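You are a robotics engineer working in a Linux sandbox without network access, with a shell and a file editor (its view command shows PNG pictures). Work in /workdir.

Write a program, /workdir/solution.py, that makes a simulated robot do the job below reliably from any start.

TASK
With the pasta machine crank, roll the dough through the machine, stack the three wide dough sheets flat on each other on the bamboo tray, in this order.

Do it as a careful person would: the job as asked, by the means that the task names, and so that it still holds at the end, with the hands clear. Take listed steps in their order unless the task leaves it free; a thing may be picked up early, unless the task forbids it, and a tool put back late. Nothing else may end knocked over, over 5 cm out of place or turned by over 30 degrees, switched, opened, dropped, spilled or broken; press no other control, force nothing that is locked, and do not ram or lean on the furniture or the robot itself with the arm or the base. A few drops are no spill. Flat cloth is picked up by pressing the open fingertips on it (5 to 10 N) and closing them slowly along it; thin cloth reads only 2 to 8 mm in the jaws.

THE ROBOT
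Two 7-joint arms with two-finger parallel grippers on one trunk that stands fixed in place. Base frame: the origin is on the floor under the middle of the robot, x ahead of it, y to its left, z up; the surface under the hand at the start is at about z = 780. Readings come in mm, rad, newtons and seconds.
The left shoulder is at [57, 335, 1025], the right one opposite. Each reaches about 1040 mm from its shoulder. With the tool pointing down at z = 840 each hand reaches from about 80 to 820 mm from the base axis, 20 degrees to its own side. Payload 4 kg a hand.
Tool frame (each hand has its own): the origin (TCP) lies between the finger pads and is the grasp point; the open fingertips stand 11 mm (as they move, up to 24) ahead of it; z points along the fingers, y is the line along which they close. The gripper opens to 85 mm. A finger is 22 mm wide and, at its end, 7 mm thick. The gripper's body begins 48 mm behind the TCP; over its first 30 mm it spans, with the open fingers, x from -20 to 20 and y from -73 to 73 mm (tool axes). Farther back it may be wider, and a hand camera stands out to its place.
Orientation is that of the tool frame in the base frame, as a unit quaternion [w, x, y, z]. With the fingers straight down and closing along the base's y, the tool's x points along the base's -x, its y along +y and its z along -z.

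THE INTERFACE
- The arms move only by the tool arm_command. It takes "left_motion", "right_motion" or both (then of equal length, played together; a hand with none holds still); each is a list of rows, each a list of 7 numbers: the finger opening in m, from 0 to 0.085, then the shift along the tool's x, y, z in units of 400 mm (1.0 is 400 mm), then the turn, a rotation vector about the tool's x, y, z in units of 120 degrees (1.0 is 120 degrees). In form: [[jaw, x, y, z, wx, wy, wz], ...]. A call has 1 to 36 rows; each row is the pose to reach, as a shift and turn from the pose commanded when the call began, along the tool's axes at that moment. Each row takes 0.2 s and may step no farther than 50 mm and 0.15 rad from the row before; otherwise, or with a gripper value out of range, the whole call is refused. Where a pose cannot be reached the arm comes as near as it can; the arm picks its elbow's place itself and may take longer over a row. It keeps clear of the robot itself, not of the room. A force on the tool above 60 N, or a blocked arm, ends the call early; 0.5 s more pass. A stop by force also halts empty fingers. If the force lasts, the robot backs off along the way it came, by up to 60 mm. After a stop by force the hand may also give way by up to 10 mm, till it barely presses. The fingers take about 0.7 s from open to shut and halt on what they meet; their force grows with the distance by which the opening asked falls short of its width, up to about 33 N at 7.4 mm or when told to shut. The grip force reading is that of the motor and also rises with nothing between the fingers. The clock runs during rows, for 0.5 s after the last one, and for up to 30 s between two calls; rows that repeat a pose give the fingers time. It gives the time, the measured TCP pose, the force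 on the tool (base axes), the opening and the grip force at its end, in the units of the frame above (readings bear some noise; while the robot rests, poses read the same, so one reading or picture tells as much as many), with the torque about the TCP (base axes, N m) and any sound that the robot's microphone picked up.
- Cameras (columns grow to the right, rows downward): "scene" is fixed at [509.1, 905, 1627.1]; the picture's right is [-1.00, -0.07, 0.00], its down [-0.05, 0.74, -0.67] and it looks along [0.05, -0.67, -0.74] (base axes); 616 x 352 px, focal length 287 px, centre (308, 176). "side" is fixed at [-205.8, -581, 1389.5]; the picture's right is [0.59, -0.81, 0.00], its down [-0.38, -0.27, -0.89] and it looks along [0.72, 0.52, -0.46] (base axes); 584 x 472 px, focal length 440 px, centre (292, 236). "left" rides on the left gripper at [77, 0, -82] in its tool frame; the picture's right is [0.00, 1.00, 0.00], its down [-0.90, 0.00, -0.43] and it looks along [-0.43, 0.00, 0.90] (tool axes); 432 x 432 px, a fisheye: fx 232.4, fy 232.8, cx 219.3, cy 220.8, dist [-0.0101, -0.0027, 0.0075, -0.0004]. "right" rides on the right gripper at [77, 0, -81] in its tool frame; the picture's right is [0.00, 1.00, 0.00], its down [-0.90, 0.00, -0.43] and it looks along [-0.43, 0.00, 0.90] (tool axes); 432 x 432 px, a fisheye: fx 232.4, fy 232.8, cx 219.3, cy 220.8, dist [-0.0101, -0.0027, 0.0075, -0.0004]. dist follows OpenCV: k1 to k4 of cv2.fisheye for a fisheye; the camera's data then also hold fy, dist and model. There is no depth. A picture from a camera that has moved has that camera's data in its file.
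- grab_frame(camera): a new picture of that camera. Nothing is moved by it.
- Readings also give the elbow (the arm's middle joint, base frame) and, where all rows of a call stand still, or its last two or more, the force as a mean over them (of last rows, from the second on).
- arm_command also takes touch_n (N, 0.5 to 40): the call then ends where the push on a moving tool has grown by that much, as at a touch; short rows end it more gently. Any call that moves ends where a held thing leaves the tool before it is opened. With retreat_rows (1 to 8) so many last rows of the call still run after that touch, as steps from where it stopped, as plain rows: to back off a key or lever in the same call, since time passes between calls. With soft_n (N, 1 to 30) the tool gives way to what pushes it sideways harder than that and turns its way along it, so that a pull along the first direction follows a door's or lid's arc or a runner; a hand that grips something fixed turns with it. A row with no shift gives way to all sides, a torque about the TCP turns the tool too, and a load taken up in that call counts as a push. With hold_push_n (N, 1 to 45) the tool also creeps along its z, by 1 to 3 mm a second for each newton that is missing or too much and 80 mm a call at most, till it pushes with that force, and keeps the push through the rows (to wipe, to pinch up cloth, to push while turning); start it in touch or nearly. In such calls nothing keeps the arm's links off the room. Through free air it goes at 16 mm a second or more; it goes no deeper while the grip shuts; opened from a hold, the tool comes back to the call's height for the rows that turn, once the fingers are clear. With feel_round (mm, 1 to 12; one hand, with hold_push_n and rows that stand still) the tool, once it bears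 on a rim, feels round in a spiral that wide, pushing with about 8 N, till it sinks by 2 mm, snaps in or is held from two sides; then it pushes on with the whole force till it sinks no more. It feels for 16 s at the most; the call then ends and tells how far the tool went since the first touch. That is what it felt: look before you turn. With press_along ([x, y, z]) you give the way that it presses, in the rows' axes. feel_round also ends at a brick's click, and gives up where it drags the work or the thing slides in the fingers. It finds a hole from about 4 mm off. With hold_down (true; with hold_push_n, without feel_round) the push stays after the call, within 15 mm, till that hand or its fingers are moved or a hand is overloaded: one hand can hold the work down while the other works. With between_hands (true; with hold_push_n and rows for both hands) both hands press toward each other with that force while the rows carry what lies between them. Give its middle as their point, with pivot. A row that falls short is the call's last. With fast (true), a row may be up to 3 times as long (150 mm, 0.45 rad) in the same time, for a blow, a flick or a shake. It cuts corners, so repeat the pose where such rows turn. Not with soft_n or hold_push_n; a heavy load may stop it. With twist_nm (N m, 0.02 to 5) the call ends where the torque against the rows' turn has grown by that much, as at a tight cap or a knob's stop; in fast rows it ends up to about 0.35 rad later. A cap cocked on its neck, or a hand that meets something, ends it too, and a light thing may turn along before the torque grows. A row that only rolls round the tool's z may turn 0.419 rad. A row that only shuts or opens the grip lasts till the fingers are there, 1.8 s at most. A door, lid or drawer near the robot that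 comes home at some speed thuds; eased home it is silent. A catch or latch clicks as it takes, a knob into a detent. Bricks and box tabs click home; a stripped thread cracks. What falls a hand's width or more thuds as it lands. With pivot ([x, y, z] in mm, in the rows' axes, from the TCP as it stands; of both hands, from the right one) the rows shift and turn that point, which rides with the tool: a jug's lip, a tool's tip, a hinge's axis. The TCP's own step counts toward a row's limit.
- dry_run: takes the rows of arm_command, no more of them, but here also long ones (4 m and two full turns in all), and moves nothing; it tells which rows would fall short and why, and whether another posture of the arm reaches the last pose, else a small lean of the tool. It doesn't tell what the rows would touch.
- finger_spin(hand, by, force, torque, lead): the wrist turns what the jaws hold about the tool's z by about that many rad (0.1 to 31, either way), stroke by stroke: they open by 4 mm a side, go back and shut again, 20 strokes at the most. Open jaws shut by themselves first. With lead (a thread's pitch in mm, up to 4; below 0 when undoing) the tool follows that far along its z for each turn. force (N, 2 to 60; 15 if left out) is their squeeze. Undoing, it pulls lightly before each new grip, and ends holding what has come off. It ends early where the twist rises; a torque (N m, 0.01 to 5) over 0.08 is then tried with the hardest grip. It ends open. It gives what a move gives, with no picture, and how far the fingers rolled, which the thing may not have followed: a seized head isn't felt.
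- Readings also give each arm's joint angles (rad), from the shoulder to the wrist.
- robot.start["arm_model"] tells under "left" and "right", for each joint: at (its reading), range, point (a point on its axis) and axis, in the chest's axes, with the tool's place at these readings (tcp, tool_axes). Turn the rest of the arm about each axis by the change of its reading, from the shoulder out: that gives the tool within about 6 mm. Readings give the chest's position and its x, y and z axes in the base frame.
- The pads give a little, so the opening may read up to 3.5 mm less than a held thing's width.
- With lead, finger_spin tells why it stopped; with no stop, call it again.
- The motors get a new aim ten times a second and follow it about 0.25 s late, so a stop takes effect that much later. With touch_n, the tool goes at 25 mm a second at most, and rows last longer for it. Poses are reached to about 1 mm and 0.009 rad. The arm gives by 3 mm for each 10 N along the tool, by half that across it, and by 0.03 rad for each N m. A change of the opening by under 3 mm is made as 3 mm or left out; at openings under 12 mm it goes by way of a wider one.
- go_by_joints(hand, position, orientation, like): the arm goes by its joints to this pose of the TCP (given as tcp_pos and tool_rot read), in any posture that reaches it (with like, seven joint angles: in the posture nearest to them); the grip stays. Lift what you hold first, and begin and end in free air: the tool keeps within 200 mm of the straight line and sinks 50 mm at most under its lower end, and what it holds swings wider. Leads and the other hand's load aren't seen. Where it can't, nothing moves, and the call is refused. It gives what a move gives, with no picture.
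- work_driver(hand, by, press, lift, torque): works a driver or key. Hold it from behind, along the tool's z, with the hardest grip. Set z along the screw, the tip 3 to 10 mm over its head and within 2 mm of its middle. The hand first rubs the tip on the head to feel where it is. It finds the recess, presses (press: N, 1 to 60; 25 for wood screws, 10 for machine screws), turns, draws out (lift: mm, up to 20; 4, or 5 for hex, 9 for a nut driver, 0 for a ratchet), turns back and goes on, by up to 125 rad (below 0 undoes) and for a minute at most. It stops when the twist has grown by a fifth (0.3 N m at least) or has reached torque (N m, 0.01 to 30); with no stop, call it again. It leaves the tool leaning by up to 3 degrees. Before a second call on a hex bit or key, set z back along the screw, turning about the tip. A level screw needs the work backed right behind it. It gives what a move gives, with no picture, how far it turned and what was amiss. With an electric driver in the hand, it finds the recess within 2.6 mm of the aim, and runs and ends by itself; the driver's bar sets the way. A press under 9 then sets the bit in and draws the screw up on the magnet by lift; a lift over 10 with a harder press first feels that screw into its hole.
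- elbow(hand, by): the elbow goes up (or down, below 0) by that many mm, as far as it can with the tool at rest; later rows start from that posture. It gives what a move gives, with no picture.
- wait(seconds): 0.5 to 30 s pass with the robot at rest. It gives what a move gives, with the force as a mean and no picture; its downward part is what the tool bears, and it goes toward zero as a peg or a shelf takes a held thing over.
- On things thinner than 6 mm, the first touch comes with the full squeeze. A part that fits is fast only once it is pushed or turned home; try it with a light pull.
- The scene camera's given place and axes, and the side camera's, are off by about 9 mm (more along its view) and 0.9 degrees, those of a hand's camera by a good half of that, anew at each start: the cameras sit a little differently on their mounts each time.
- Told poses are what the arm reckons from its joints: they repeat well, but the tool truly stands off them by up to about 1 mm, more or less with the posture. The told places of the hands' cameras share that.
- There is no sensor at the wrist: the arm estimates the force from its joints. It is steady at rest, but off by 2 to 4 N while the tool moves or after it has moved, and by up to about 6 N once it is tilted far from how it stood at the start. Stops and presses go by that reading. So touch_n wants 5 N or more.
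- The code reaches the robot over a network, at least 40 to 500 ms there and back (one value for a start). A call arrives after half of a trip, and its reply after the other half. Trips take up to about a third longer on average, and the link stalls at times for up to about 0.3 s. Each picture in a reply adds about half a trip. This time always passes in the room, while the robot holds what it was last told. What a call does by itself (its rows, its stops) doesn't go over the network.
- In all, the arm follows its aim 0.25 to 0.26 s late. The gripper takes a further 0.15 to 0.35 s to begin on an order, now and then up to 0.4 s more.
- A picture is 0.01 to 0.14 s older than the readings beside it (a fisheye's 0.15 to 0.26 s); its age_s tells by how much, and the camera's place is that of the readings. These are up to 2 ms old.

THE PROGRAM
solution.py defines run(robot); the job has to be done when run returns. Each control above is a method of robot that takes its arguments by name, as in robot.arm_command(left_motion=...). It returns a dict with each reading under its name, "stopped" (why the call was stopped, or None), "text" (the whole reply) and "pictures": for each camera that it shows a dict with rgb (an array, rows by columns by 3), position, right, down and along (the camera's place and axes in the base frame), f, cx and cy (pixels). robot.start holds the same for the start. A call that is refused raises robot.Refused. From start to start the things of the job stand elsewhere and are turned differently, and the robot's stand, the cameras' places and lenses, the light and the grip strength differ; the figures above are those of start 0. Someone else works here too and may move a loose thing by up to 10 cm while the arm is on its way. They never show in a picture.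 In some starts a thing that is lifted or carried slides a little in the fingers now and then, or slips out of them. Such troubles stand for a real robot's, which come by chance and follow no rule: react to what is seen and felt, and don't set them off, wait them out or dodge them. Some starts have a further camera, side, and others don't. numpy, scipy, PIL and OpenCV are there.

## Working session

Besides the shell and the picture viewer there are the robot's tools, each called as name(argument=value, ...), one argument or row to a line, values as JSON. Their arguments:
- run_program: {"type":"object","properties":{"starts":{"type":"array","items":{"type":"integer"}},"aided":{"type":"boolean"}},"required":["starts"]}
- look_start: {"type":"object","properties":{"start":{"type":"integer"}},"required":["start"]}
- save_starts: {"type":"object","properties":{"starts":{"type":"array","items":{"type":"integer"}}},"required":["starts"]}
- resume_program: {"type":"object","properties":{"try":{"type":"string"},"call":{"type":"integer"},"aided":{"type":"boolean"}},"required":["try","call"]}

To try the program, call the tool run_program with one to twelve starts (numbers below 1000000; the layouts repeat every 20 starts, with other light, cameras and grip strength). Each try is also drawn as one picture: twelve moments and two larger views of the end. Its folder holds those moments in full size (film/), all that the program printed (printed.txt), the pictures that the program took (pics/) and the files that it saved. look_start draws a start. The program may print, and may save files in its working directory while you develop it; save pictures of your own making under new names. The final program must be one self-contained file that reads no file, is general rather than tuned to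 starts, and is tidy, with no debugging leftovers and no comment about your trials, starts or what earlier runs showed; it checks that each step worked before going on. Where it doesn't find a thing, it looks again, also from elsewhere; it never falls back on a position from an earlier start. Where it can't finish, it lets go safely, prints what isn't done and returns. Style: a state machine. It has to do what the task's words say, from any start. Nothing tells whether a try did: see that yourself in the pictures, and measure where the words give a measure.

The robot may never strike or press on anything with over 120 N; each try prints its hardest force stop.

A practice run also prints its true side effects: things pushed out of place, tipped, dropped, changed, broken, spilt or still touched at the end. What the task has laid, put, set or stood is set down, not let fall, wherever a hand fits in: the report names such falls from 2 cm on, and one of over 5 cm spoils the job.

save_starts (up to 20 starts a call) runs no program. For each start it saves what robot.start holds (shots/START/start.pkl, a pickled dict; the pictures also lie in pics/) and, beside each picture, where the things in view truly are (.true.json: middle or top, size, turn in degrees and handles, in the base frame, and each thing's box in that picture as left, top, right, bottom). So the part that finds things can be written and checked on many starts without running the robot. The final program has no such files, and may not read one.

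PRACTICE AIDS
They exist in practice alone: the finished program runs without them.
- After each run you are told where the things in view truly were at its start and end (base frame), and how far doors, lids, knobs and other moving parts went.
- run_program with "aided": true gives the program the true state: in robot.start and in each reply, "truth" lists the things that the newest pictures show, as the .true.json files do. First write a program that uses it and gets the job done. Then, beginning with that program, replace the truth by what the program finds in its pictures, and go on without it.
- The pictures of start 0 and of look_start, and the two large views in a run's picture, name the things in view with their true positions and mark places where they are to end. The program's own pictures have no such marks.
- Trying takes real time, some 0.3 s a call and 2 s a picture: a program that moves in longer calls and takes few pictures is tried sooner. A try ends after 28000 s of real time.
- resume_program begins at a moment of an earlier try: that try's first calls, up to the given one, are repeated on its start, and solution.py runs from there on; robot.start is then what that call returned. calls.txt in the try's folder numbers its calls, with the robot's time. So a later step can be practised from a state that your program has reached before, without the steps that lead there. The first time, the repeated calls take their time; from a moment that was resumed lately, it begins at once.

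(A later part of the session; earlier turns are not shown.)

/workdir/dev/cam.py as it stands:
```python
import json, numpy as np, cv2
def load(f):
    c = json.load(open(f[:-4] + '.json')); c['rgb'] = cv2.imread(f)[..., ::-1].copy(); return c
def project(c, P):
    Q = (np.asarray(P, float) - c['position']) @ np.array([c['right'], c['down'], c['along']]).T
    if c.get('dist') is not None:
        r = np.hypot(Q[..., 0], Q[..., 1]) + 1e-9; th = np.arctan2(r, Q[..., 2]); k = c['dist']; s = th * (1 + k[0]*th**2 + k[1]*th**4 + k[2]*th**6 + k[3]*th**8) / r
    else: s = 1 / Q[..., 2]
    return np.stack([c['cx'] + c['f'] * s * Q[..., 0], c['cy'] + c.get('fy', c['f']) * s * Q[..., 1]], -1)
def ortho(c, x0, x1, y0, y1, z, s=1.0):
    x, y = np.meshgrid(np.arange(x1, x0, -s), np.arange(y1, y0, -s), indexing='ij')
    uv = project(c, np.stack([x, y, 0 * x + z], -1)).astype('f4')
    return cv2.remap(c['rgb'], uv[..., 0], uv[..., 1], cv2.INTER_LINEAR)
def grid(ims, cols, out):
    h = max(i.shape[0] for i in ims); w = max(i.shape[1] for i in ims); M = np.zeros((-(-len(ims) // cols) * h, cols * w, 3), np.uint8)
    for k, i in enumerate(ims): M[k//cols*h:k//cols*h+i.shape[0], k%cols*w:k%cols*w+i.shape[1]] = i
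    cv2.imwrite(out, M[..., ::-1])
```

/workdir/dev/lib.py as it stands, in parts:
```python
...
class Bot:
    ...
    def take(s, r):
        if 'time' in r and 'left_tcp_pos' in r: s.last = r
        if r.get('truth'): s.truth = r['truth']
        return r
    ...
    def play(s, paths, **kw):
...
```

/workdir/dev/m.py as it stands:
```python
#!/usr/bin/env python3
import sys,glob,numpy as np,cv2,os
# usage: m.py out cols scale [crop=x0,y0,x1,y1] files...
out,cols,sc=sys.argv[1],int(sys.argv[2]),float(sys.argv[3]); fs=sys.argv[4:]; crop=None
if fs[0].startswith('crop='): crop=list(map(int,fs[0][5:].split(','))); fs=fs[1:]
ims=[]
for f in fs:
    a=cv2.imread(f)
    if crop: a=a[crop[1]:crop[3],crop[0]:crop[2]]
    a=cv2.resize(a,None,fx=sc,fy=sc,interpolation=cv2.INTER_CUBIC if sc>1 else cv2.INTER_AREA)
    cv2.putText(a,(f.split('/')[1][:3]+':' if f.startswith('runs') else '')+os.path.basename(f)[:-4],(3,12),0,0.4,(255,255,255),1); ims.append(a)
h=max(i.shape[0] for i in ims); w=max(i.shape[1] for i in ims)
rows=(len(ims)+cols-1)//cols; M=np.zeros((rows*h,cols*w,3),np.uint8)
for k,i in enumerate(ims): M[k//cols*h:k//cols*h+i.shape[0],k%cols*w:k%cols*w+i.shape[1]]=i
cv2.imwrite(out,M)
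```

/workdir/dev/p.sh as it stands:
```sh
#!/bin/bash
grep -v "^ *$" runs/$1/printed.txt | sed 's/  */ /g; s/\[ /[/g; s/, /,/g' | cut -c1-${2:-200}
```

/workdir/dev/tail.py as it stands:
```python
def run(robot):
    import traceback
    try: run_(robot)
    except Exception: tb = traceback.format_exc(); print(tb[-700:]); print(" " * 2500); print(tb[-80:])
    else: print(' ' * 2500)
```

run_program(
  starts=[20,23,27,29,35,38],
  aided=true,
)

```text
start 20: the program ran to its end; ended at 156 s after 79 calls; force stops 0; side effects: none; picture: runs/020_start20/film.png
truly, at the start (base frame, mm): pasta machine crank middle [503.0, -495.0, 871.0], turned to -0.0 degrees (shut 0.0, open 360.0); flattened dough piece middle [532.0, -547.0, 901.0]; dough sheet middle [804.0, -276.0, 782.0]; dough sheet middle [740.0, -286.0, 782.0]; dough sheet middle [676.0, -285.0, 782.0]; bamboo tray middle [718.0, 457.0, 796.0], turned -88.0 degrees; purple spatula middle [522.0, -296.0, 784.0], turned -151.0 degrees; dough lump middle [616.0, 74.0, 827.0]; floury dough bowl middle [608.0, 58.0, 827.0], turned -90.0 degrees; plain roller middle [566.0, -548.0, 880.0], turned to -0.0 degrees (shut 0.0, open 360.0)
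truly, at the end (base frame, mm): pasta machine crank middle [503.0, -495.0, 871.0], turned to -0.0 degrees (shut 0.0, open 360.0); flattened dough piece middle [532.0, -547.0, 901.0]; dough sheet middle [586.0, 448.0, 796.0]; dough sheet middle [736.0, -276.0, 783.0]; dough sheet middle [610.0, 402.0, 792.0]; bamboo tray middle [718.0, 457.0, 796.0], turned -88.0 degrees; purple spatula middle [522.0, -296.0, 784.0], turned -151.0 degrees; thickness dial middle [668.0, -536.0, 880.0], turned to 45.0 degrees (shut 0.0, open 270.0); rolling pin middle [710.0, 735.0, 808.0], turned 0.0 degrees; plain roller middle [566.0, -548.0, 880.0], turned to -0.0 degrees (shut 0.0, open 360.0); steel mixing bowl middle [600.0, 925.0, 842.0], turned -90.0 degrees; baking powder lid middle [750.0, -585.0, 884.0], turned 100.0 degrees; pepper packet middle [813.0, -526.0, 820.0]; baking powder tub middle [750.0, -585.0, 835.0], turned 100.0 degrees; right wide noodle roller middle [562.0, -617.0, 887.0], turned to 0.0 degrees (shut 0.0, open 360.0); left fine noodle roller middle [561.0, -635.0, 887.0], turned to 0.0 degrees (shut 0.0, open 360.0)
truly, parts that move: pasta machine crank turns from 0 (shut) to 360 (open) degrees: -0 at the start, -0 to -0 on the way, -0 at the end; plain roller turns from 0 (shut) to 360 (open) degrees: -0 at the start, -0 to -0 on the way, -0 at the end; thickness dial turns from 0 (shut) to 270 (open) degrees: 45 at the start, 45 to 45 on the way, 45 at the end; left wide noodle roller turns from 0 (shut) to 360 (open) degrees: 0 at the start, 0 to 0 on the way, 0 at the end; right wide noodle roller turns from 0 (shut) to 360 (open) degrees: 0 at the start, 0 to 0 on the way, 0 at the end; left fine noodle roller turns from 0 (shut) to 360 (open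) degrees: 0 at the start, 0 to 0 on the way, 0 at the end; right fine noodle roller turns from 0 (shut) to 360 (open) degrees: 0 at the start, 0 to 0 on the way, 0 at the end

start 23: the program ran to its end; ended at 144 s after 76 calls; force stops 0; side effects: none; picture: runs/020_start23/film.png
truly, at the start (base frame, mm): pasta machine crank middle [503.0, -445.0, 871.0], turned to -0.0 degrees (shut 0.0, open 360.0); flattened dough piece middle [532.0, -497.0, 901.0]; dough sheet middle [804.0, -226.0, 782.0]; dough sheet middle [740.0, -236.0, 782.0]; dough sheet middle [676.0, -235.0, 782.0]; bamboo tray middle [727.0, 509.0, 796.0], turned -92.0 degrees; dough lump middle [616.0, 124.0, 827.0]; floury dough bowl middle [608.0, 108.0, 827.0], turned -90.0 degrees; purple spatula middle [522.0, -246.0, 784.0], turned -151.0 degrees; dough ball middle [797.0, 155.0, 797.0]; dough ball middle [811.0, 107.0, 797.0]; plain roller middle [566.0, -498.0, 880.0], turned to -0.0 degrees (shut 0.0, open 360.0); dough ball middle [853.0, 161.0, 796.0]; dough ball middle [859.0, 104.0, 795.0]; dough ball middle [867.0, 59.0, 797.0]; thickness dial middle [668.0, -486.0, 880.0], turned to 45.0 degrees (shut 0.0, open 270.0)
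truly, at the end (base frame, mm): pasta machine crank middle [503.0, -445.0, 871.0], turned to -0.0 degrees (shut 0.0, open 360.0); flattened dough piece middle [532.0, -497.0, 901.0]; dough sheet middle [805.0, -219.0, 782.0]; dough sheet middle [606.0, 448.0, 799.0]; dough sheet middle [605.0, 456.0, 793.0]; bamboo tray middle [727.0, 509.0, 796.0], turned -92.0 degrees; dough ball middle [864.0, -43.0, 795.0]; dough ball middle [910.0, -35.0, 795.0]; rolling pin middle [710.0, 785.0, 808.0], turned 0.0 degrees; dough ball middle [862.0, 11.0, 795.0]; purple spatula middle [522.0, -246.0, 784.0], turned -151.0 degrees; margarine lid middle [865.0, -513.0, 866.0], turned -65.0 degrees; thickness dial middle [668.0, -486.0, 880.0], turned to 45.0 degrees (shut 0.0, open 270.0); dough ball middle [909.0, 13.0, 796.0]; blue plastic basin middle [814.0, -536.0, 829.0], turned -90.0 degrees; baking powder tub middle [750.0, -535.0, 835.0], turned 100.0 degrees
truly, parts that move: pasta machine crank turns from 0 (shut) to 360 (open) degrees: -0 at the start, -0 to -0 on the way, -0 at the end; plain roller turns from 0 (shut) to 360 (open) degrees: -0 at the start, -0 to -0 on the way, -0 at the end; thickness dial turns from 0 (shut) to 270 (open) degrees: 45 at the start, 45 to 45 on the way, 45 at the end; left wide noodle roller turns from 0 (shut) to 360 (open) degrees: 0 at the start, 0 to 0 on the way, 0 at the end; right wide noodle roller turns from 0 (shut) to 360 (open) degrees: 0 at the start, 0 to 0 on the way, 0 at the end; left fine noodle roller turns from 0 (shut) to 360 (open) degrees: 0 at the start, 0 to 0 on the way, 0 at the end; right fine noodle roller turns from 0 (shut) to 360 (open) degrees: 0 at the start, 0 to 0 on the way, 0 at the end; kitchen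 scale tare button slides from 0 (shut) to 2 (open) mm: -0 at the start, -0 to -0 on the way, -0 at the end

start 27: the program ran to its end; ended at 161 s after 90 calls; force stops 0; side effects: none; picture: runs/020_start27/film.png
truly, at the start (base frame, mm): pasta machine crank middle [503.0, -445.0, 871.0], turned to -0.0 degrees (shut 0.0, open 360.0); flattened dough piece middle [532.0, -497.0, 901.0]; dough sheet middle [804.0, -226.0, 782.0]; dough sheet middle [740.0, -236.0, 782.0]; dough sheet middle [676.0, -235.0, 782.0]; bamboo tray middle [678.0, 508.0, 796.0], turned -87.0 degrees; floury dough bowl middle [608.0, 108.0, 827.0], turned -90.0 degrees; dough lump middle [616.0, 124.0, 827.0]; purple spatula middle [522.0, -246.0, 784.0], turned -151.0 degrees; plain roller middle [566.0, -498.0, 880.0], turned to -0.0 degrees (shut 0.0, open 360.0); left wide noodle roller middle [563.0, -550.0, 887.0], turned to 0.0 degrees (shut 0.0, open 360.0); thickness dial middle [668.0, -486.0, 880.0], turned to 45.0 degrees (shut 0.0, open 270.0); right wide noodle roller middle [562.0, -567.0, 887.0], turned to 0.0 degrees (shut 0.0, open 360.0); left fine noodle roller middle [561.0, -585.0, 887.0], turned to 0.0 degrees (shut 0.0, open 360.0); right fine noodle roller middle [560.0, -602.0, 887.0], turned to 0.0 degrees (shut 0.0, open 360.0); baking powder lid middle [750.0, -535.0, 884.0], turned 100.0 degrees
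truly, at the end (base frame, mm): pasta machine crank middle [503.0, -445.0, 871.0], turned to -0.0 degrees (shut 0.0, open 360.0); flattened dough piece middle [532.0, -497.0, 901.0]; dough sheet middle [570.0, 443.0, 800.0]; dough sheet middle [572.0, 444.0, 796.0]; dough sheet middle [569.0, 451.0, 792.0]; bamboo tray middle [678.0, 508.0, 796.0], turned -87.0 degrees; purple spatula middle [522.0, -246.0, 784.0], turned -151.0 degrees; thickness dial middle [668.0, -486.0, 880.0], turned to 45.0 degrees (shut 0.0, open 270.0); plain roller middle [566.0, -498.0, 880.0], turned to -0.0 degrees (shut 0.0, open 360.0); rolling pin middle [710.0, 785.0, 808.0], turned 0.0 degrees; baking powder lid middle [750.0, -535.0, 884.0], turned 100.0 degrees; pepper packet middle [813.0, -476.0, 820.0]; steel mixing bowl middle [600.0, 975.0, 842.0], turned -90.0 degrees; baking powder tub middle [750.0, -535.0, 835.0], turned 100.0 degrees; right wide noodle roller middle [562.0, -567.0, 887.0], turned to 0.0 degrees (shut 0.0, open 360.0); left fine noodle roller middle [561.0, -585.0, 887.0], turned to 0.0 degrees (shut 0.0, open 360.0)
truly, parts that move: pasta machine crank turns from 0 (shut) to 360 (open) degrees: -0 at the start, -0 to -0 on the way, -0 at the end; plain roller turns from 0 (shut) to 360 (open) degrees: -0 at the start, -0 to -0 on the way, -0 at the end; left wide noodle roller turns from 0 (shut) to 360 (open) degrees: 0 at the start, 0 to 0 on the way, 0 at the end; thickness dial turns from 0 (shut) to 270 (open) degrees: 45 at the start, 45 to 45 on the way, 45 at the end; right wide noodle roller turns from 0 (shut) to 360 (open) degrees: 0 at the start, 0 to 0 on the way, 0 at the end; left fine noodle roller turns from 0 (shut) to 360 (open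) degrees: 0 at the start, 0 to 0 on the way, 0 at the end; right fine noodle roller turns from 0 (shut) to 360 (open) degrees: 0 at the start, 0 to 0 on the way, 0 at the end

start 29: the program ran to its end; ended at 97 s after 50 calls; force stops 0; side effects: none; picture: runs/020_start29/film.png
truly, at the start (base frame, mm): pasta machine crank middle [503.0, -395.0, 871.0], turned to -0.0 degrees (shut 0.0, open 360.0); flattened dough piece middle [532.0, -447.0, 901.0]; dough sheet middle [804.0, -176.0, 782.0]; dough sheet middle [740.0, -186.0, 782.0]; dough sheet middle [676.0, -185.0, 782.0]; bamboo tray middle [672.0, 536.0, 796.0], turned -86.0 degrees; dough lump middle [616.0, 174.0, 827.0]; floury dough bowl middle [608.0, 158.0, 827.0], turned -90.0 degrees; purple spatula middle [522.0, -196.0, 784.0], turned -151.0 degrees; plain roller middle [566.0, -448.0, 880.0], turned to -0.0 degrees (shut 0.0, open 360.0); dough ball middle [797.0, 205.0, 797.0]; thickness dial middle [668.0, -436.0, 880.0], turned to 45.0 degrees (shut 0.0, open 270.0)
truly, at the end (base frame, mm): pasta machine crank middle [503.0, -395.0, 871.0], turned to -0.0 degrees (shut 0.0, open 360.0); flattened dough piece middle [532.0, -447.0, 901.0]; dough sheet middle [804.0, -176.0, 782.0]; dough sheet middle [751.0, -91.0, 794.0]; dough sheet middle [560.0, 467.0, 792.0]; bamboo tray middle [672.0, 536.0, 796.0], turned -86.0 degrees; dough ball middle [864.0, 7.0, 795.0]; dough ball middle [862.0, 61.0, 795.0]; dough ball middle [910.0, 15.0, 795.0]; floury dough bowl middle [608.0, 158.0, 827.0], turned -90.0 degrees; rolling pin middle [710.0, 835.0, 808.0], turned 0.0 degrees; dough lump middle [616.0, 174.0, 827.0]; dough ball middle [867.0, 109.0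, 797.0]; dough ball middle [811.0, 157.0, 797.0]; dough ball middle [909.0, 63.0, 796.0]; dough ball middle [859.0, 154.0, 795.0]
truly, parts that move: pasta machine crank turns from 0 (shut) to 360 (open) degrees: -0 at the start, -0 to -0 on the way, -0 at the end; plain roller turns from 0 (shut) to 360 (open) degrees: -0 at the start, -0 to -0 on the way, -0 at the end; thickness dial turns from 0 (shut) to 270 (open) degrees: 45 at the start, 45 to 45 on the way, 45 at the end; right wide noodle roller turns from 0 (shut) to 360 (open) degrees: 0 at the start, 0 to 0 on the way, 0 at the end; left fine noodle roller turns from 0 (shut) to 360 (open) degrees: 0 at the start, 0 to 0 on the way, 0 at the end; right fine noodle roller turns from 0 (shut) to 360 (open) degrees: 0 at the start, 0 to 0 on the way, 0 at the end; left wide noodle roller turns from 0 (shut) to 360 (open) degrees: 0 at the start, 0 to 0 on the way, 0 at the end

start 35: the program ran to its end; ended at 158 s after 84 calls; force stops 0; side effects: none; picture: runs/020_start35/film.png
truly, at the start (base frame, mm): pasta machine crank middle [503.0, -495.0, 871.0], turned to -0.0 degrees (shut 0.0, open 360.0); flattened dough piece middle [532.0, -547.0, 901.0]; dough sheet middle [804.0, -276.0, 782.0]; dough sheet middle [740.0, -286.0, 782.0]; dough sheet middle [676.0, -285.0, 782.0]; bamboo tray middle [723.0, 479.0, 796.0], turned -90.0 degrees; purple spatula middle [522.0, -296.0, 784.0], turned -151.0 degrees; plain roller middle [566.0, -548.0, 880.0], turned to -0.0 degrees (shut 0.0, open 360.0); dough lump middle [616.0, 74.0, 827.0]; floury dough bowl middle [608.0, 58.0, 827.0], turned -90.0 degrees; left wide noodle roller middle [563.0, -600.0, 887.0],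 turned to 0.0 degrees (shut 0.0, open 360.0); thickness dial middle [668.0, -536.0, 880.0], turned to 45.0 degrees (shut 0.0, open 270.0); right wide noodle roller middle [562.0, -617.0, 887.0], turned to 0.0 degrees (shut 0.0, open 360.0); left fine noodle roller middle [561.0, -635.0, 887.0], turned to 0.0 degrees (shut 0.0, open 360.0); right fine noodle roller middle [560.0, -652.0, 887.0], turned to 0.0 degrees (shut 0.0, open 360.0); baking powder lid middle [750.0, -585.0, 884.0], turned 100.0 degrees
truly, at the end (base frame, mm): pasta machine crank middle [503.0, -495.0, 871.0], turned to -0.0 degrees (shut 0.0, open 360.0); flattened dough piece middle [532.0, -547.0, 901.0]; dough sheet middle [604.0, 419.0, 800.0]; dough sheet middle [604.0, 420.0, 795.0]; dough sheet middle [612.0, 429.0, 792.0]; bamboo tray middle [723.0, 479.0, 796.0], turned -90.0 degrees; purple spatula middle [522.0, -296.0, 784.0], turned -151.0 degrees; thickness dial middle [668.0, -536.0, 880.0], turned to 45.0 degrees (shut 0.0, open 270.0); rolling pin middle [710.0, 735.0, 808.0], turned 0.0 degrees; plain roller middle [566.0, -548.0, 880.0], turned to -0.0 degrees (shut 0.0, open 360.0); steel mixing bowl middle [600.0, 925.0, 842.0], turned -90.0 degrees; baking powder lid middle [750.0, -585.0, 884.0], turned 100.0 degrees; left wide noodle roller middle [563.0, -600.0, 887.0], turned to 0.0 degrees (shut 0.0, open 360.0); pepper packet middle [813.0, -526.0, 820.0]; baking powder tub middle [750.0, -585.0, 835.0], turned 100.0 degrees; right wide noodle roller middle [562.0, -617.0, 887.0], turned to 0.0 degrees (shut 0.0, open 360.0)
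truly, parts that move: pasta machine crank turns from 0 (shut) to 360 (open) degrees: -0 at the start, -0 to -0 on the way, -0 at the end; plain roller turns from 0 (shut) to 360 (open) degrees: -0 at the start, -0 to -0 on the way, -0 at the end; left wide noodle roller turns from 0 (shut) to 360 (open) degrees: 0 at the start, 0 to 0 on the way, 0 at the end; thickness dial turns from 0 (shut) to 270 (open) degrees: 45 at the start, 45 to 45 on the way, 45 at the end; right wide noodle roller turns from 0 (shut) to 360 (open) degrees: 0 at the start, 0 to 0 on the way, 0 at the end; left fine noodle roller turns from 0 (shut) to 360 (open) degrees: 0 at the start, 0 to 0 on the way, 0 at the end; right fine noodle roller turns from 0 (shut) to 360 (open) degrees: 0 at the start, 0 to 0 on the way, 0 at the end

start 38: the program ran to its end; ended at 169 s after 90 calls; force stops 0; side effects: none; picture: runs/020_start38/film.png
truly, at the start (base frame, mm): pasta machine crank middle [503.0, -595.0, 871.0], turned to -0.0 degrees (shut 0.0, open 360.0); flattened dough piece middle [532.0, -647.0, 901.0]; dough sheet middle [804.0, -376.0, 782.0]; dough sheet middle [740.0, -386.0, 782.0]; dough sheet middle [676.0, -385.0, 782.0]; bamboo tray middle [680.0, 353.0, 796.0], turned -87.0 degrees; dough lump middle [616.0, -26.0, 827.0]; floury dough bowl middle [608.0, -42.0, 827.0], turned -90.0 degrees; purple spatula middle [522.0, -396.0, 784.0], turned -151.0 degrees; plain roller middle [566.0, -648.0, 880.0], turned to -0.0 degrees (shut 0.0, open 360.0); dough ball middle [797.0, 5.0, 797.0]; dough ball middle [811.0, -43.0, 797.0]
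truly, at the end (base frame, mm): pasta machine crank middle [503.0, -595.0, 871.0], turned to -0.0 degrees (shut 0.0, open 360.0); flattened dough piece middle [532.0, -647.0, 901.0]; dough sheet middle [575.0, 283.0, 800.0]; dough sheet middle [577.0, 282.0, 795.0]; dough sheet middle [578.0, 293.0, 792.0]; bamboo tray middle [680.0, 353.0, 796.0], turned -87.0 degrees; purple spatula middle [522.0, -396.0, 784.0], turned -151.0 degrees; thickness dial middle [668.0, -636.0, 880.0], turned to 45.0 degrees (shut 0.0, open 270.0); plain roller middle [566.0, -648.0, 880.0], turned to -0.0 degrees (shut 0.0, open 360.0); rolling pin middle [710.0, 635.0, 808.0], turned 0.0 degrees; baking powder lid middle [750.0, -685.0, 884.0], turned 100.0 degrees; pepper packet middle [813.0, -626.0, 820.0]; steel mixing bowl middle [600.0, 825.0, 842.0], turned -90.0 degrees; baking powder tub middle [750.0, -685.0, 835.0], turned 100.0 degrees; right wide noodle roller middle [562.0, -717.0, 887.0], turned to 0.0 degrees (shut 0.0, open 360.0); left fine noodle roller middle [561.0, -735.0, 887.0], turned to 0.0 degrees (shut 0.0, open 360.0)
truly, parts that move: pasta machine crank turns from 0 (shut) to 360 (open) degrees: -0 at the start, -0 to -0 on the way, -0 at the end; plain roller turns from 0 (shut) to 360 (open) degrees: -0 at the start, -0 to -0 on the way, -0 at the end; thickness dial turns from 0 (shut) to 270 (open) degrees: 45 at the start, 45 to 45 on the way, 45 at the end; right wide noodle roller turns from 0 (shut) to 360 (open) degrees: 0 at the start, 0 to 0 on the way, 0 at the end; right fine noodle roller turns from 0 (shut) to 360 (open) degrees: 0 at the start, 0 to 0 on the way, 0 at the end; left fine noodle roller turns from 0 (shut) to 360 (open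) degrees: 0 at the start, 0 to 0 on the way, 0 at the end
```

```bash
cd /workdir; for s in 20 23 27 29 35 38; do echo "== $s"; bash dev/p.sh 020_start$s 260; done
```

```text
== 20
kmax 184
5.5/1.7 [5.8] 5.9/0.1 [4.8] 3.3/3.9 lift 3.3/2.9 Lh136 carry 7.4s 3.0/2.5 top91 [29,32,154,167] | laid 3.0/2.3 free 21.8/0.1 top22 [-27,-19,159,167] | stamped 38.9/0.0 top11 [-27,-19,159,167] | 
5.2/2.1 [5.8] 4.8/0.0 [4.8] 4.4/0.1 [3.8] 2.2/5.7 lift 4.1/0.0 Lh136 LOST
5.2/2.1 [5.8] 5.5/0.1 [4.8] 3.3/2.8 lift 3.3/2.0 Lh132 carry 7.2s 3.3/2.0 top97 [31,41,130,151] | laid 3.0/1.5 free 21.8/0.1 top33 [-8,-7,127,148] | stamped 41.1/0.1 top107 [71,113,132,162] | 
== 23
kmax 133
7.5/1.2 [5.8] 6.0/0.7 [4.8] 3.9/2.8 lift 3.9/1.9 Lh136 carry 6.7s 3.6/1.9 top87 [34,41,131,140] | laid 3.6/0.9 free 21.6/0.0 top20 [-13,-4,136,140] | stamped 40.8/0.1 top15 [-10,-4,136,140] | 
8.1/1.2 [5.8] 6.0/1.7 lift 6.0/0.7 Lh136 carry 6.7s 5.7/0.4 top88 [35,35,131,132] | laid 5.7/0.3 free 21.6/0.0 top28 [-14,-3,131,132] | stamped 39.9/0.0 top20 [-12,-3,132,132] | 
7.2/1.0 [5.8] 5.1/0.8 [4.8] 5.1/1.4 [3.8] 2.4/7.1 lift 2.7/0.0 Lh132 LOST
== 27
kmax 166
7.0/1.2 [5.8] 5.5/1.1 [4.8] 4.7/0.1 [3.8] 3.1/2.8 lift 3.1/2.2 Lh136 carry 6.9s 3.1/1.8 top87 [32,34,153,165] | laid 2.7/1.6 free 21.8/0.1 top18 [-29,-17,157,164] | stamped 40.2/0.1 top10 [-32,-13,157,164] | 
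6.6/0.9 [5.8] 5.9/1.1 [4.8] 4.7/2.5 lift 4.3/1.5 Lh137 carry 6.7s 4.3/1.0 top90 [33,36,152,155] | laid 4.3/0.4 free 22.2/0.2 top25 [-16,-14,151,155] | stamped 39.8/0.1 top19 [-16,-11,152,155] | 
6.2/1.4 [5.8] 4.7/1.6 lift 4.7/1.3 Lh131 carry 6.7s 4.7/0.1 top92 [26,33,137,156] | laid 4.7/0.8 free 21.4/0.2 top31 [-21,-5,132,152] | stamped 40.2/0.0 top20 [-21,-11,132,152] | 
== 29
kmax 147
5.5/1.7 [5.8] 5.1/0.4 [4.8] 4.4/0.2 [3.8] 3.6/0.4 lift 4.0/0.7 Lh136 carry 6.7s 3.6/0.7 top91 [30,35,130,146] | laid 3.6/0.5 free 21.7/0.1 top21 [-28,-15,130,146] | stamped 40.9/0.0 top11 [-28,-16,130,146] | 
5.1/3.2 [5.8] 6.1/1.6 lift 4.8/0.3 Lh136 carry 2.6s 4.8/0.1 top11 [-28,-16,130,146] row 7 (right hand): the held thing left | DROPPED stopped in row 7 (right hand): the held thing left the tool; the commanded pose is now the measured one
== 35
kmax 161
6.7/1.2 [5.8] 5.8/1.7 lift 5.8/0.6 Lh136 carry 6.7s 5.8/0.3 top88 [34,34,149,162] | laid 5.1/1.0 free 22.4/0.0 top20 [-9,-6,149,162] | stamped 38.4/0.1 top10 [-8,-7,149,162] | 
7.0/1.1 [5.8] 5.1/1.7 lift 4.8/1.5 Lh136 carry 6.7s 4.8/0.4 top92 [26,27,153,154] | laid 4.8/0.5 free 21.8/0.0 top28 [-22,-14,150,153] | stamped 39.7/0.1 top15 [-22,-18,141,150] | 
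7.7/0.1 [5.8] 5.8/0.3 [4.8] 3.8/2.4 lift 3.5/1.7 Lh132 carry 6.7s 3.5/0.7 top89 [22,31,130,152] | laid 3.5/1.0 free 21.8/0.0 top28 [-25,-15,126,149] | stamped 38.7/0.1 top20 [-25,-14,126,149] | 
== 38
kmax 289
5.1/2.1 [5.8] 5.1/0.1 [4.8] 3.2/2.2 lift 2.9/2.4 Lh136 carry 6.9s 2.9/1.5 top95 [23,30,152,165] | laid 2.9/2.0 free 22.1/0.0 top22 [-32,-14,152,165] | stamped 40.3/0.0 top8 [-32,-29,152,165] | 
4.5/1.9 [5.8] 5.8/0.1 [4.8] 3.2/2.4 lift 2.9/2.0 Lh136 carry 6.9s 2.9/1.7 top104 [27,30,150,151] | laid 2.9/1.6 free 22.1/0.1 top31 [-28,-19,148,151] | stamped 40.6/0.1 top15 [-20,-16,149,151] | 
6.1/0.6 [5.8] 5.8/0.1 [4.8] 3.2/3.3 lift 2.9/2.1 Lh132 carry 7.0s 2.9/1.3 top101 [22,28,132,153] | laid 2.9/2.1 free 22.1/0.0 top35 [-22,-20,136,150] | stamped 40.6/0.0 top26 [-19,-17,130,151] | 
```

```bash
cd /workdir && ls runs/020_start20/pics/*.png runs/020_start23/pics/*right.png runs/020_start29/pics/*right.png | xargs -n1 basename | tr '\n' ' '
```

```text
000_left.png 000_right.png 000_scene.png 000_side.png 005_left.png 006_right.png 008_left.png 011_right.png 026_right.png 029_left.png 034_left.png 038_left.png 043_left.png 047_right.png 066_right.png 068_right.png 083_right.png 086_left.png 091_left.png 095_left.png 099_left.png 000_right.png 006_right.png 011_right.png 026_right.png 047_right.png 058_right.png 078_right.png 096_right.png 000_right.png 006_right.png 011_right.png 030_right.png 051_right.png 062_right.png 
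```

```bash
cd /workdir && A=runs/020_start20/pics; python3 dev/m.py /tmp/a.png 4 0.8 $A/005_left.png $A/006_right.png $A/011_right.png $A/026_right.png $A/029_left.png $A/034_left.png $A/066_right.png $A/068_right.png $A/099_left.png runs/020_start23/pics/096_right.png runs/020_start29/pics/030_right.png runs/020_start29/pics/062_right.png
```

```text
(no output)
```

View /tmp/a.png

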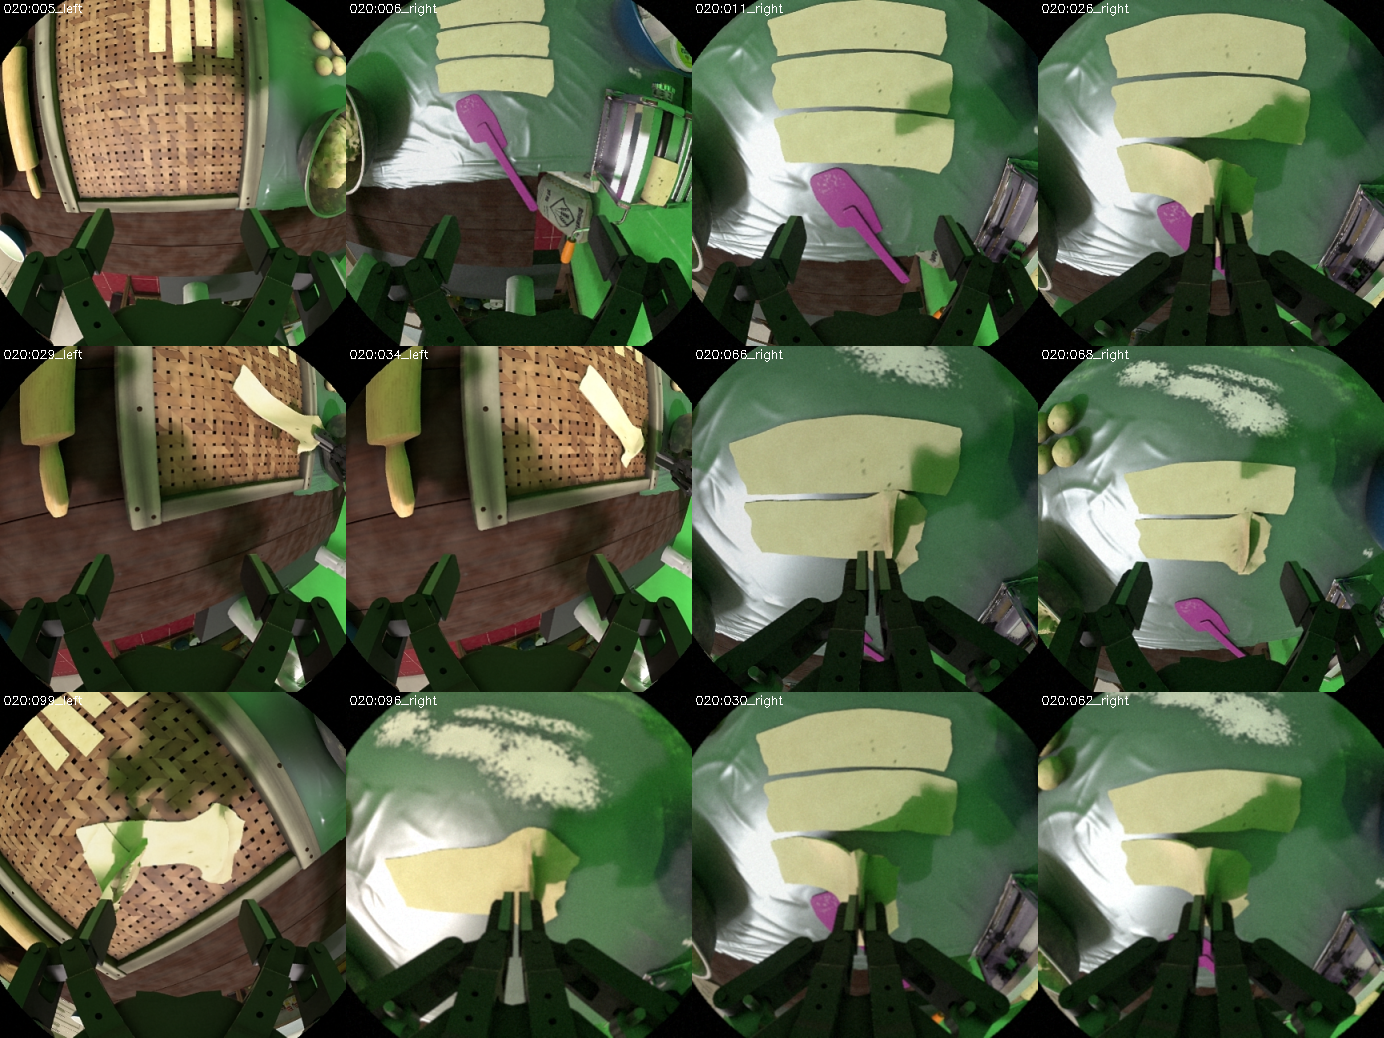

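```bash
cd /workdir
cat > dev/e18.py <<'EOF'
def run_(robot):
    b = Bot(robot); h = 'right'; p, R = b.cmd[h]
    def wg(): l = b.last; return f"{l[h + '_grip_width']}/{l[h + '_grasp_force']}"
    def go(w, dz=0):
        t = b.last['time']; b.play({h: [(p + Z * dz, R, w)]}); print(f"[{w} {b.last['time']-t:.1f}s]", wg(), end=' ')
    def wait(n):
        for _ in range(n): b.take(robot.wait(seconds=.5)); print(wg(), end=' ')
    for dz in (0, 2):
        print('dz', dz)
        for wide in (16, 12, 9):
            for g in (5.5, 3.8, 3.0, 2.5):
                go(wide, dz); go(g); wait(2); print()
    for g in (5.5, 4.5, 3.5, 3.0):
        go(16); go(6.5); go(g); wait(3); print()
EOF
cat dev/lib.py dev/e18.py dev/tail.py > solution.py
```

```text
(no output)
```

run_program(
  starts=[20,23],
  aided=true,
)

```text
start 20: the program ran to its end; ended at 162 s after 120 calls; force stops 0; side effects: none; picture: runs/021_start20/film.png
truly, at the start (base frame, mm): pasta machine crank middle [503.0, -495.0, 871.0], turned to -0.0 degrees (shut 0.0, open 360.0); flattened dough piece middle [532.0, -547.0, 901.0]; dough sheet middle [804.0, -276.0, 782.0]; dough sheet middle [740.0, -286.0, 782.0]; dough sheet middle [676.0, -285.0, 782.0]; bamboo tray middle [718.0, 457.0, 796.0], turned -88.0 degrees; purple spatula middle [522.0, -296.0, 784.0], turned -151.0 degrees; dough lump middle [616.0, 74.0, 827.0]; floury dough bowl middle [608.0, 58.0, 827.0], turned -90.0 degrees; plain roller middle [566.0, -548.0, 880.0], turned to -0.0 degrees (shut 0.0, open 360.0)
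truly, at the end (base frame, mm): pasta machine crank middle [503.0, -495.0, 871.0], turned to -0.0 degrees (shut 0.0, open 360.0); flattened dough piece middle [532.0, -547.0, 901.0]; dough sheet middle [804.0, -276.0, 782.0]; dough sheet middle [740.0, -286.0, 782.0]; dough sheet middle [676.0, -285.0, 782.0]; bamboo tray middle [718.0, 457.0, 796.0], turned -88.0 degrees; purple spatula middle [522.0, -296.0, 784.0], turned -151.0 degrees; dough lump middle [616.0, 74.0, 827.0]; floury dough bowl middle [608.0, 58.0, 827.0], turned -90.0 degrees; plain roller middle [566.0, -548.0, 880.0], turned to -0.0 degrees (shut 0.0, open 360.0)
truly, parts that move: pasta machine crank turns from 0 (shut) to 360 (open) degrees: -0 at the start, -0 to -0 on the way, -0 at the end; plain roller turns from 0 (shut) to 360 (open) degrees: -0 at the start, -0 to -0 on the way, -0 at the end

start 23: the program ran to its end; ended at 155 s after 120 calls; force stops 0; side effects: none; picture: runs/021_start23/film.png
truly, at the start (base frame, mm): pasta machine crank middle [503.0, -445.0, 871.0], turned to -0.0 degrees (shut 0.0, open 360.0); flattened dough piece middle [532.0, -497.0, 901.0]; dough sheet middle [804.0, -226.0, 782.0]; dough sheet middle [740.0, -236.0, 782.0]; dough sheet middle [676.0, -235.0, 782.0]; bamboo tray middle [727.0, 509.0, 796.0], turned -92.0 degrees; dough lump middle [616.0, 124.0, 827.0]; floury dough bowl middle [608.0, 108.0, 827.0], turned -90.0 degrees; purple spatula middle [522.0, -246.0, 784.0], turned -151.0 degrees; dough ball middle [797.0, 155.0, 797.0]; dough ball middle [811.0, 107.0, 797.0]; plain roller middle [566.0, -498.0, 880.0], turned to -0.0 degrees (shut 0.0, open 360.0); dough ball middle [853.0, 161.0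, 796.0]; dough ball middle [859.0, 104.0, 795.0]; dough ball middle [867.0, 59.0, 797.0]; thickness dial middle [668.0, -486.0, 880.0], turned to 45.0 degrees (shut 0.0, open 270.0)
truly, at the end (base frame, mm): pasta machine crank middle [503.0, -445.0, 871.0], turned to -0.0 degrees (shut 0.0, open 360.0); flattened dough piece middle [532.0, -497.0, 901.0]; dough sheet middle [804.0, -226.0, 782.0]; dough sheet middle [740.0, -236.0, 782.0]; dough sheet middle [676.0, -235.0, 782.0]; bamboo tray middle [727.0, 509.0, 796.0], turned -92.0 degrees; dough lump middle [616.0, 124.0, 827.0]; floury dough bowl middle [608.0, 108.0, 827.0], turned -90.0 degrees; purple spatula middle [522.0, -246.0, 784.0], turned -151.0 degrees; dough ball middle [797.0, 155.0, 797.0]; dough ball middle [811.0, 107.0, 797.0]; plain roller middle [566.0, -498.0, 880.0], turned to -0.0 degrees (shut 0.0, open 360.0); dough ball middle [853.0, 161.0, 796.0]; dough ball middle [859.0, 104.0, 795.0]; dough ball middle [867.0, 59.0, 797.0]; thickness dial middle [668.0, -486.0, 880.0], turned to 45.0 degrees (shut 0.0, open 270.0)
truly, parts that move: pasta machine crank turns from 0 (shut) to 360 (open) degrees: -0 at the start, -0 to -0 on the way, -0 at the end; plain roller turns from 0 (shut) to 360 (open) degrees: -0 at the start, -0 to -0 on the way, -0 at the end; thickness dial turns from 0 (shut) to 270 (open) degrees: 45 at the start, 45 to 45 on the way, 45 at the end
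```

```bash
cd /workdir && paste <(bash dev/p.sh 021_start20 100) <(bash dev/p.sh 021_start23 100)
```

```text
dz 0	dz 0
[16 1.5s] 16.3/0.1 [5.5 1.4s] 4.8/0.1 4.8/0.0 4.8/0.1 	[16 1.8s] 15.6/0.0 [5.5 1.3s] 5.1/0.1 5.1/0.1 5.1/0.1 
[16 1.3s] 15.9/0.1 [3.8 1.4s] 3.7/0.0 3.7/0.1 3.7/0.0 	[16 1.3s] 16.5/0.1 [3.8 1.3s] 4.8/0.1 4.8/0.0 4.8/0.0 
[16 1.3s] 15.5/0.1 [3.0 1.4s] 3.7/0.1 3.7/0.0 3.7/0.1 	[16 1.3s] 15.6/0.1 [3.0 1.3s] 3.6/0.0 3.6/0.1 3.6/0.0 
[16 1.4s] 16.3/0.0 [2.5 1.4s] 3.0/0.0 3.0/0.1 3.0/0.1 	[16 1.3s] 15.6/0.1 [2.5 1.3s] 3.3/0.1 3.3/0.0 3.3/0.0 
[12 1.3s] 11.8/0.0 [5.5 1.4s] 5.9/0.1 5.9/0.2 5.9/0.2 	[12 1.3s] 12.3/0.1 [5.5 1.4s] 4.8/0.0 4.8/0.0 4.8/0.0 
[12 1.2s] 11.8/0.1 [3.8 1.3s] 4.1/0.0 4.1/0.0 4.1/0.1 	[12 1.3s] 11.7/0.1 [3.8 1.3s] 3.3/0.0 3.3/0.0 3.3/0.1 
[12 1.5s] 11.8/0.0 [3.0 1.5s] 1.9/0.0 1.9/0.1 1.9/0.0 	[12 1.3s] 12.3/0.0 [3.0 1.4s] 2.7/0.0 2.7/0.0 2.7/0.0 
[12 1.7s] 11.8/0.0 [2.5 1.2s] 2.2/0.1 2.2/0.1 2.2/0.1 	[12 1.1s] 11.7/0.1 [2.5 1.3s] 1.5/0.1 1.5/0.0 1.5/0.0 
[9 1.3s] 8.9/0.1 [5.5 1.5s] 5.5/0.1 5.5/0.1 5.5/0.0 	[9 1.3s] 8.7/0.0 [5.5 1.7s] 6.0/0.0 6.0/0.1 6.0/0.1 
[9 1.5s] 9.6/0.1 [3.8 1.3s] 3.3/0.0 3.3/0.1 3.3/0.1 	[9 1.5s] 8.1/0.1 [3.8 2.0s] 4.5/0.1 4.5/0.1 4.5/0.2 
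[9 1.4s] 8.5/0.1 [3.0 1.7s] 2.2/0.1 2.2/0.1 2.2/0.0 	[9 1.1s] 9.3/0.1 [3.0 1.3s] 2.4/0.1 2.4/0.1 2.4/0.0 
[9 1.4s] 8.9/0.0 [2.5 1.3s] 1.9/0.0 1.9/0.0 1.9/0.0 	[9 1.1s] 8.7/0.0 [2.5 1.1s] 1.5/0.1 1.5/0.1 1.5/0.1 
dz 2	dz 2
[16 1.5s] 15.9/0.0 [5.5 1.4s] 5.9/0.0 5.9/0.1 5.9/0.1 	[16 1.4s] 15.6/0.0 [5.5 1.4s] 5.1/0.1 5.1/0.1 5.1/0.2 
[16 1.5s] 15.9/0.0 [3.8 1.4s] 4.1/0.0 4.1/0.0 4.1/0.0 	[16 1.4s] 16.5/0.1 [3.8 1.4s] 4.8/0.1 4.8/0.0 4.8/0.1 
[16 1.5s] 15.9/0.1 [3.0 1.4s] 4.1/0.1 4.1/0.1 4.1/0.0 	[16 1.4s] 15.6/0.1 [3.0 1.4s] 3.6/0.0 3.6/0.1 3.6/0.1 
[16 1.5s] 15.9/0.0 [2.5 1.4s] 1.5/0.1 1.5/0.0 1.5/0.0 	[16 1.4s] 16.5/0.0 [2.5 1.4s] 3.3/0.0 3.3/0.0 3.3/0.1 
[12 1.4s] 11.5/0.1 [5.5 1.5s] 5.5/0.0 5.5/0.2 5.5/0.0 	[12 1.4s] 12.0/0.0 [5.5 1.5s] 6.0/0.0 6.0/0.1 6.0/0.0 
[12 1.5s] 11.5/0.0 [3.8 1.4s] 3.3/0.0 3.3/0.0 3.3/0.1 	[12 1.4s] 12.0/0.1 [3.8 1.4s] 4.5/0.1 4.5/0.0 4.5/0.1 
[12 1.5s] 12.6/0.1 [3.0 1.4s] 3.0/0.1 3.0/0.0 3.0/0.1 	[12 1.4s] 12.0/0.1 [3.0 1.4s] 2.4/0.1 2.4/0.1 2.4/0.1 
[12 1.5s] 11.5/0.1 [2.5 1.4s] 3.3/0.1 3.3/0.0 3.3/0.1 	[12 1.4s] 11.7/0.1 [2.5 1.4s] 3.3/0.1 3.3/0.0 3.3/0.0 
[9 1.4s] 8.9/0.0 [5.5 1.7s] 5.9/0.0 5.9/0.1 5.9/0.0 	[9 1.4s] 8.1/0.0 [5.5 1.6s] 4.5/0.1 4.5/0.0 4.5/0.1 
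[9 1.4s] 8.1/0.1 [3.8 1.9s] 4.4/0.0 4.4/0.1 4.4/0.0 	[9 1.4s] 9.3/0.1 [3.8 1.5s] 4.8/0.0 4.8/0.1 4.8/0.1 
[9 1.4s] 9.2/0.0 [3.0 1.4s] 2.2/0.0 2.2/0.1 2.2/0.0 	[9 1.4s] 9.3/0.1 [3.0 1.4s] 2.7/0.1 2.7/0.2 2.7/0.0 
[9 1.4s] 8.9/0.1 [2.5 1.5s] 1.9/0.0 1.9/0.1 1.9/0.0 	[9 1.4s] 9.6/0.1 [2.5 1.4s] 1.5/0.0 1.5/0.0 1.5/0.0 
[16 1.5s] 15.9/0.2 [6.5 1.3s] 5.9/0.1 [5.5 1.0s] 5.9/0.0 5.9/0.1 5.9/0.0 5.9/0.2 	[16 1.5s] 15.6/0.1 [6.5 1.3s] 7.2/0.0 [5.5 0.9s] 7.2/0.1 7.2/0.0 7.2/0.0 7.2/0.1 
[16 1.4s] 15.9/0.1 [6.5 1.3s] 5.5/0.1 [4.5 1.0s] 5.5/0.0 5.5/0.0 5.5/0.0 5.5/0.1 	[16 1.3s] 15.9/0.2 [6.5 1.3s] 6.3/0.0 [4.5 1.4s] 4.8/0.0 4.8/0.1 4.8/0.0 4.8/0.2 
[16 1.3s] 15.5/0.1 [6.5 1.4s] 5.5/0.1 [3.5 1.7s] 3.0/0.1 3.0/0.1 3.0/0.1 3.0/0.0 	[16 1.1s] 15.9/0.0 [6.5 1.3s] 6.0/0.1 [3.5 1.6s] 3.3/0.0 3.3/0.0 3.3/0.0 3.3/0.1 
[16 1.4s] 15.5/0.1 [6.5 1.3s] 7.0/0.1 [3.0 1.8s] 3.0/0.1 3.0/0.1 3.0/0.0 3.0/0.0 	[16 1.3s] 15.9/0.0 [6.5 1.3s] 6.3/0.1 [3.0 1.4s] 8.7/0.1 3.6/0.1 3.6/0.1 3.6/0.0 
```

```bash
cd /workdir
cat > /tmp/s.py <<'EOF'
import sys,glob,json; sys.path.insert(0,'dev')
from cam import *
fs=[f'runs/020_start{s}/pics/011_right.png' for s in (20,23,27,29,35,38)]+[f'shots/{i}/pics/000_right.png' for i in range(20)]
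ims=[]
for f in fs:
    c=load(f); n=int(f.split('/')[1].split('start')[-1])%20; dy={3:50,7:50,8:50,10:50,9:100,5:-100,18:-100}.get(n,0)
    o=ortho(c,600,900,-440+dy,-120+dy,782,2.0); g=o.astype('f4')
    s=(g[...,0]-g[...,2])/(g[...,0]+g[...,2]+20)
    v=cv2.applyColorMap(np.clip(128+s*500,0,255).astype('u1'),cv2.COLORMAP_JET)[...,::-1]
    ims.append(np.hstack([o,v]))
    print(n,np.median(g[70:90,60:100].reshape(-1,3),0).astype(int),np.median(g[60:100,148:158].reshape(-1,3),0).astype(int),end='; ')
grid(ims,4,'/tmp/a.png')
EOF
python3 /tmp/s.py
```

```text
0 [195 200 146] [40 89 46]; 3 [214 207 144] [43 93 42]; Traceback (most recent call last):
  File "/tmp/s.py", line 6, in <module>
    c=load(f); n=int(f.split('/')[1].split('start')[-1])%20; dy={3:50,7:50,8:50,10:50,9:100,5:-100,18:-100}.get(n,0)
  File "/workdir/dev/cam.py", line 3, in load
    c = json.load(open(f[:-4] + '.json')); c['rgb'] = cv2.imread(f)[..., ::-1].copy(); return c
                  ~~~~^^^^^^^^^^^^^^^^^^
FileNotFoundError: [Errno 2] No such file or directory: 'runs/020_start27/pics/011_right.json'
```

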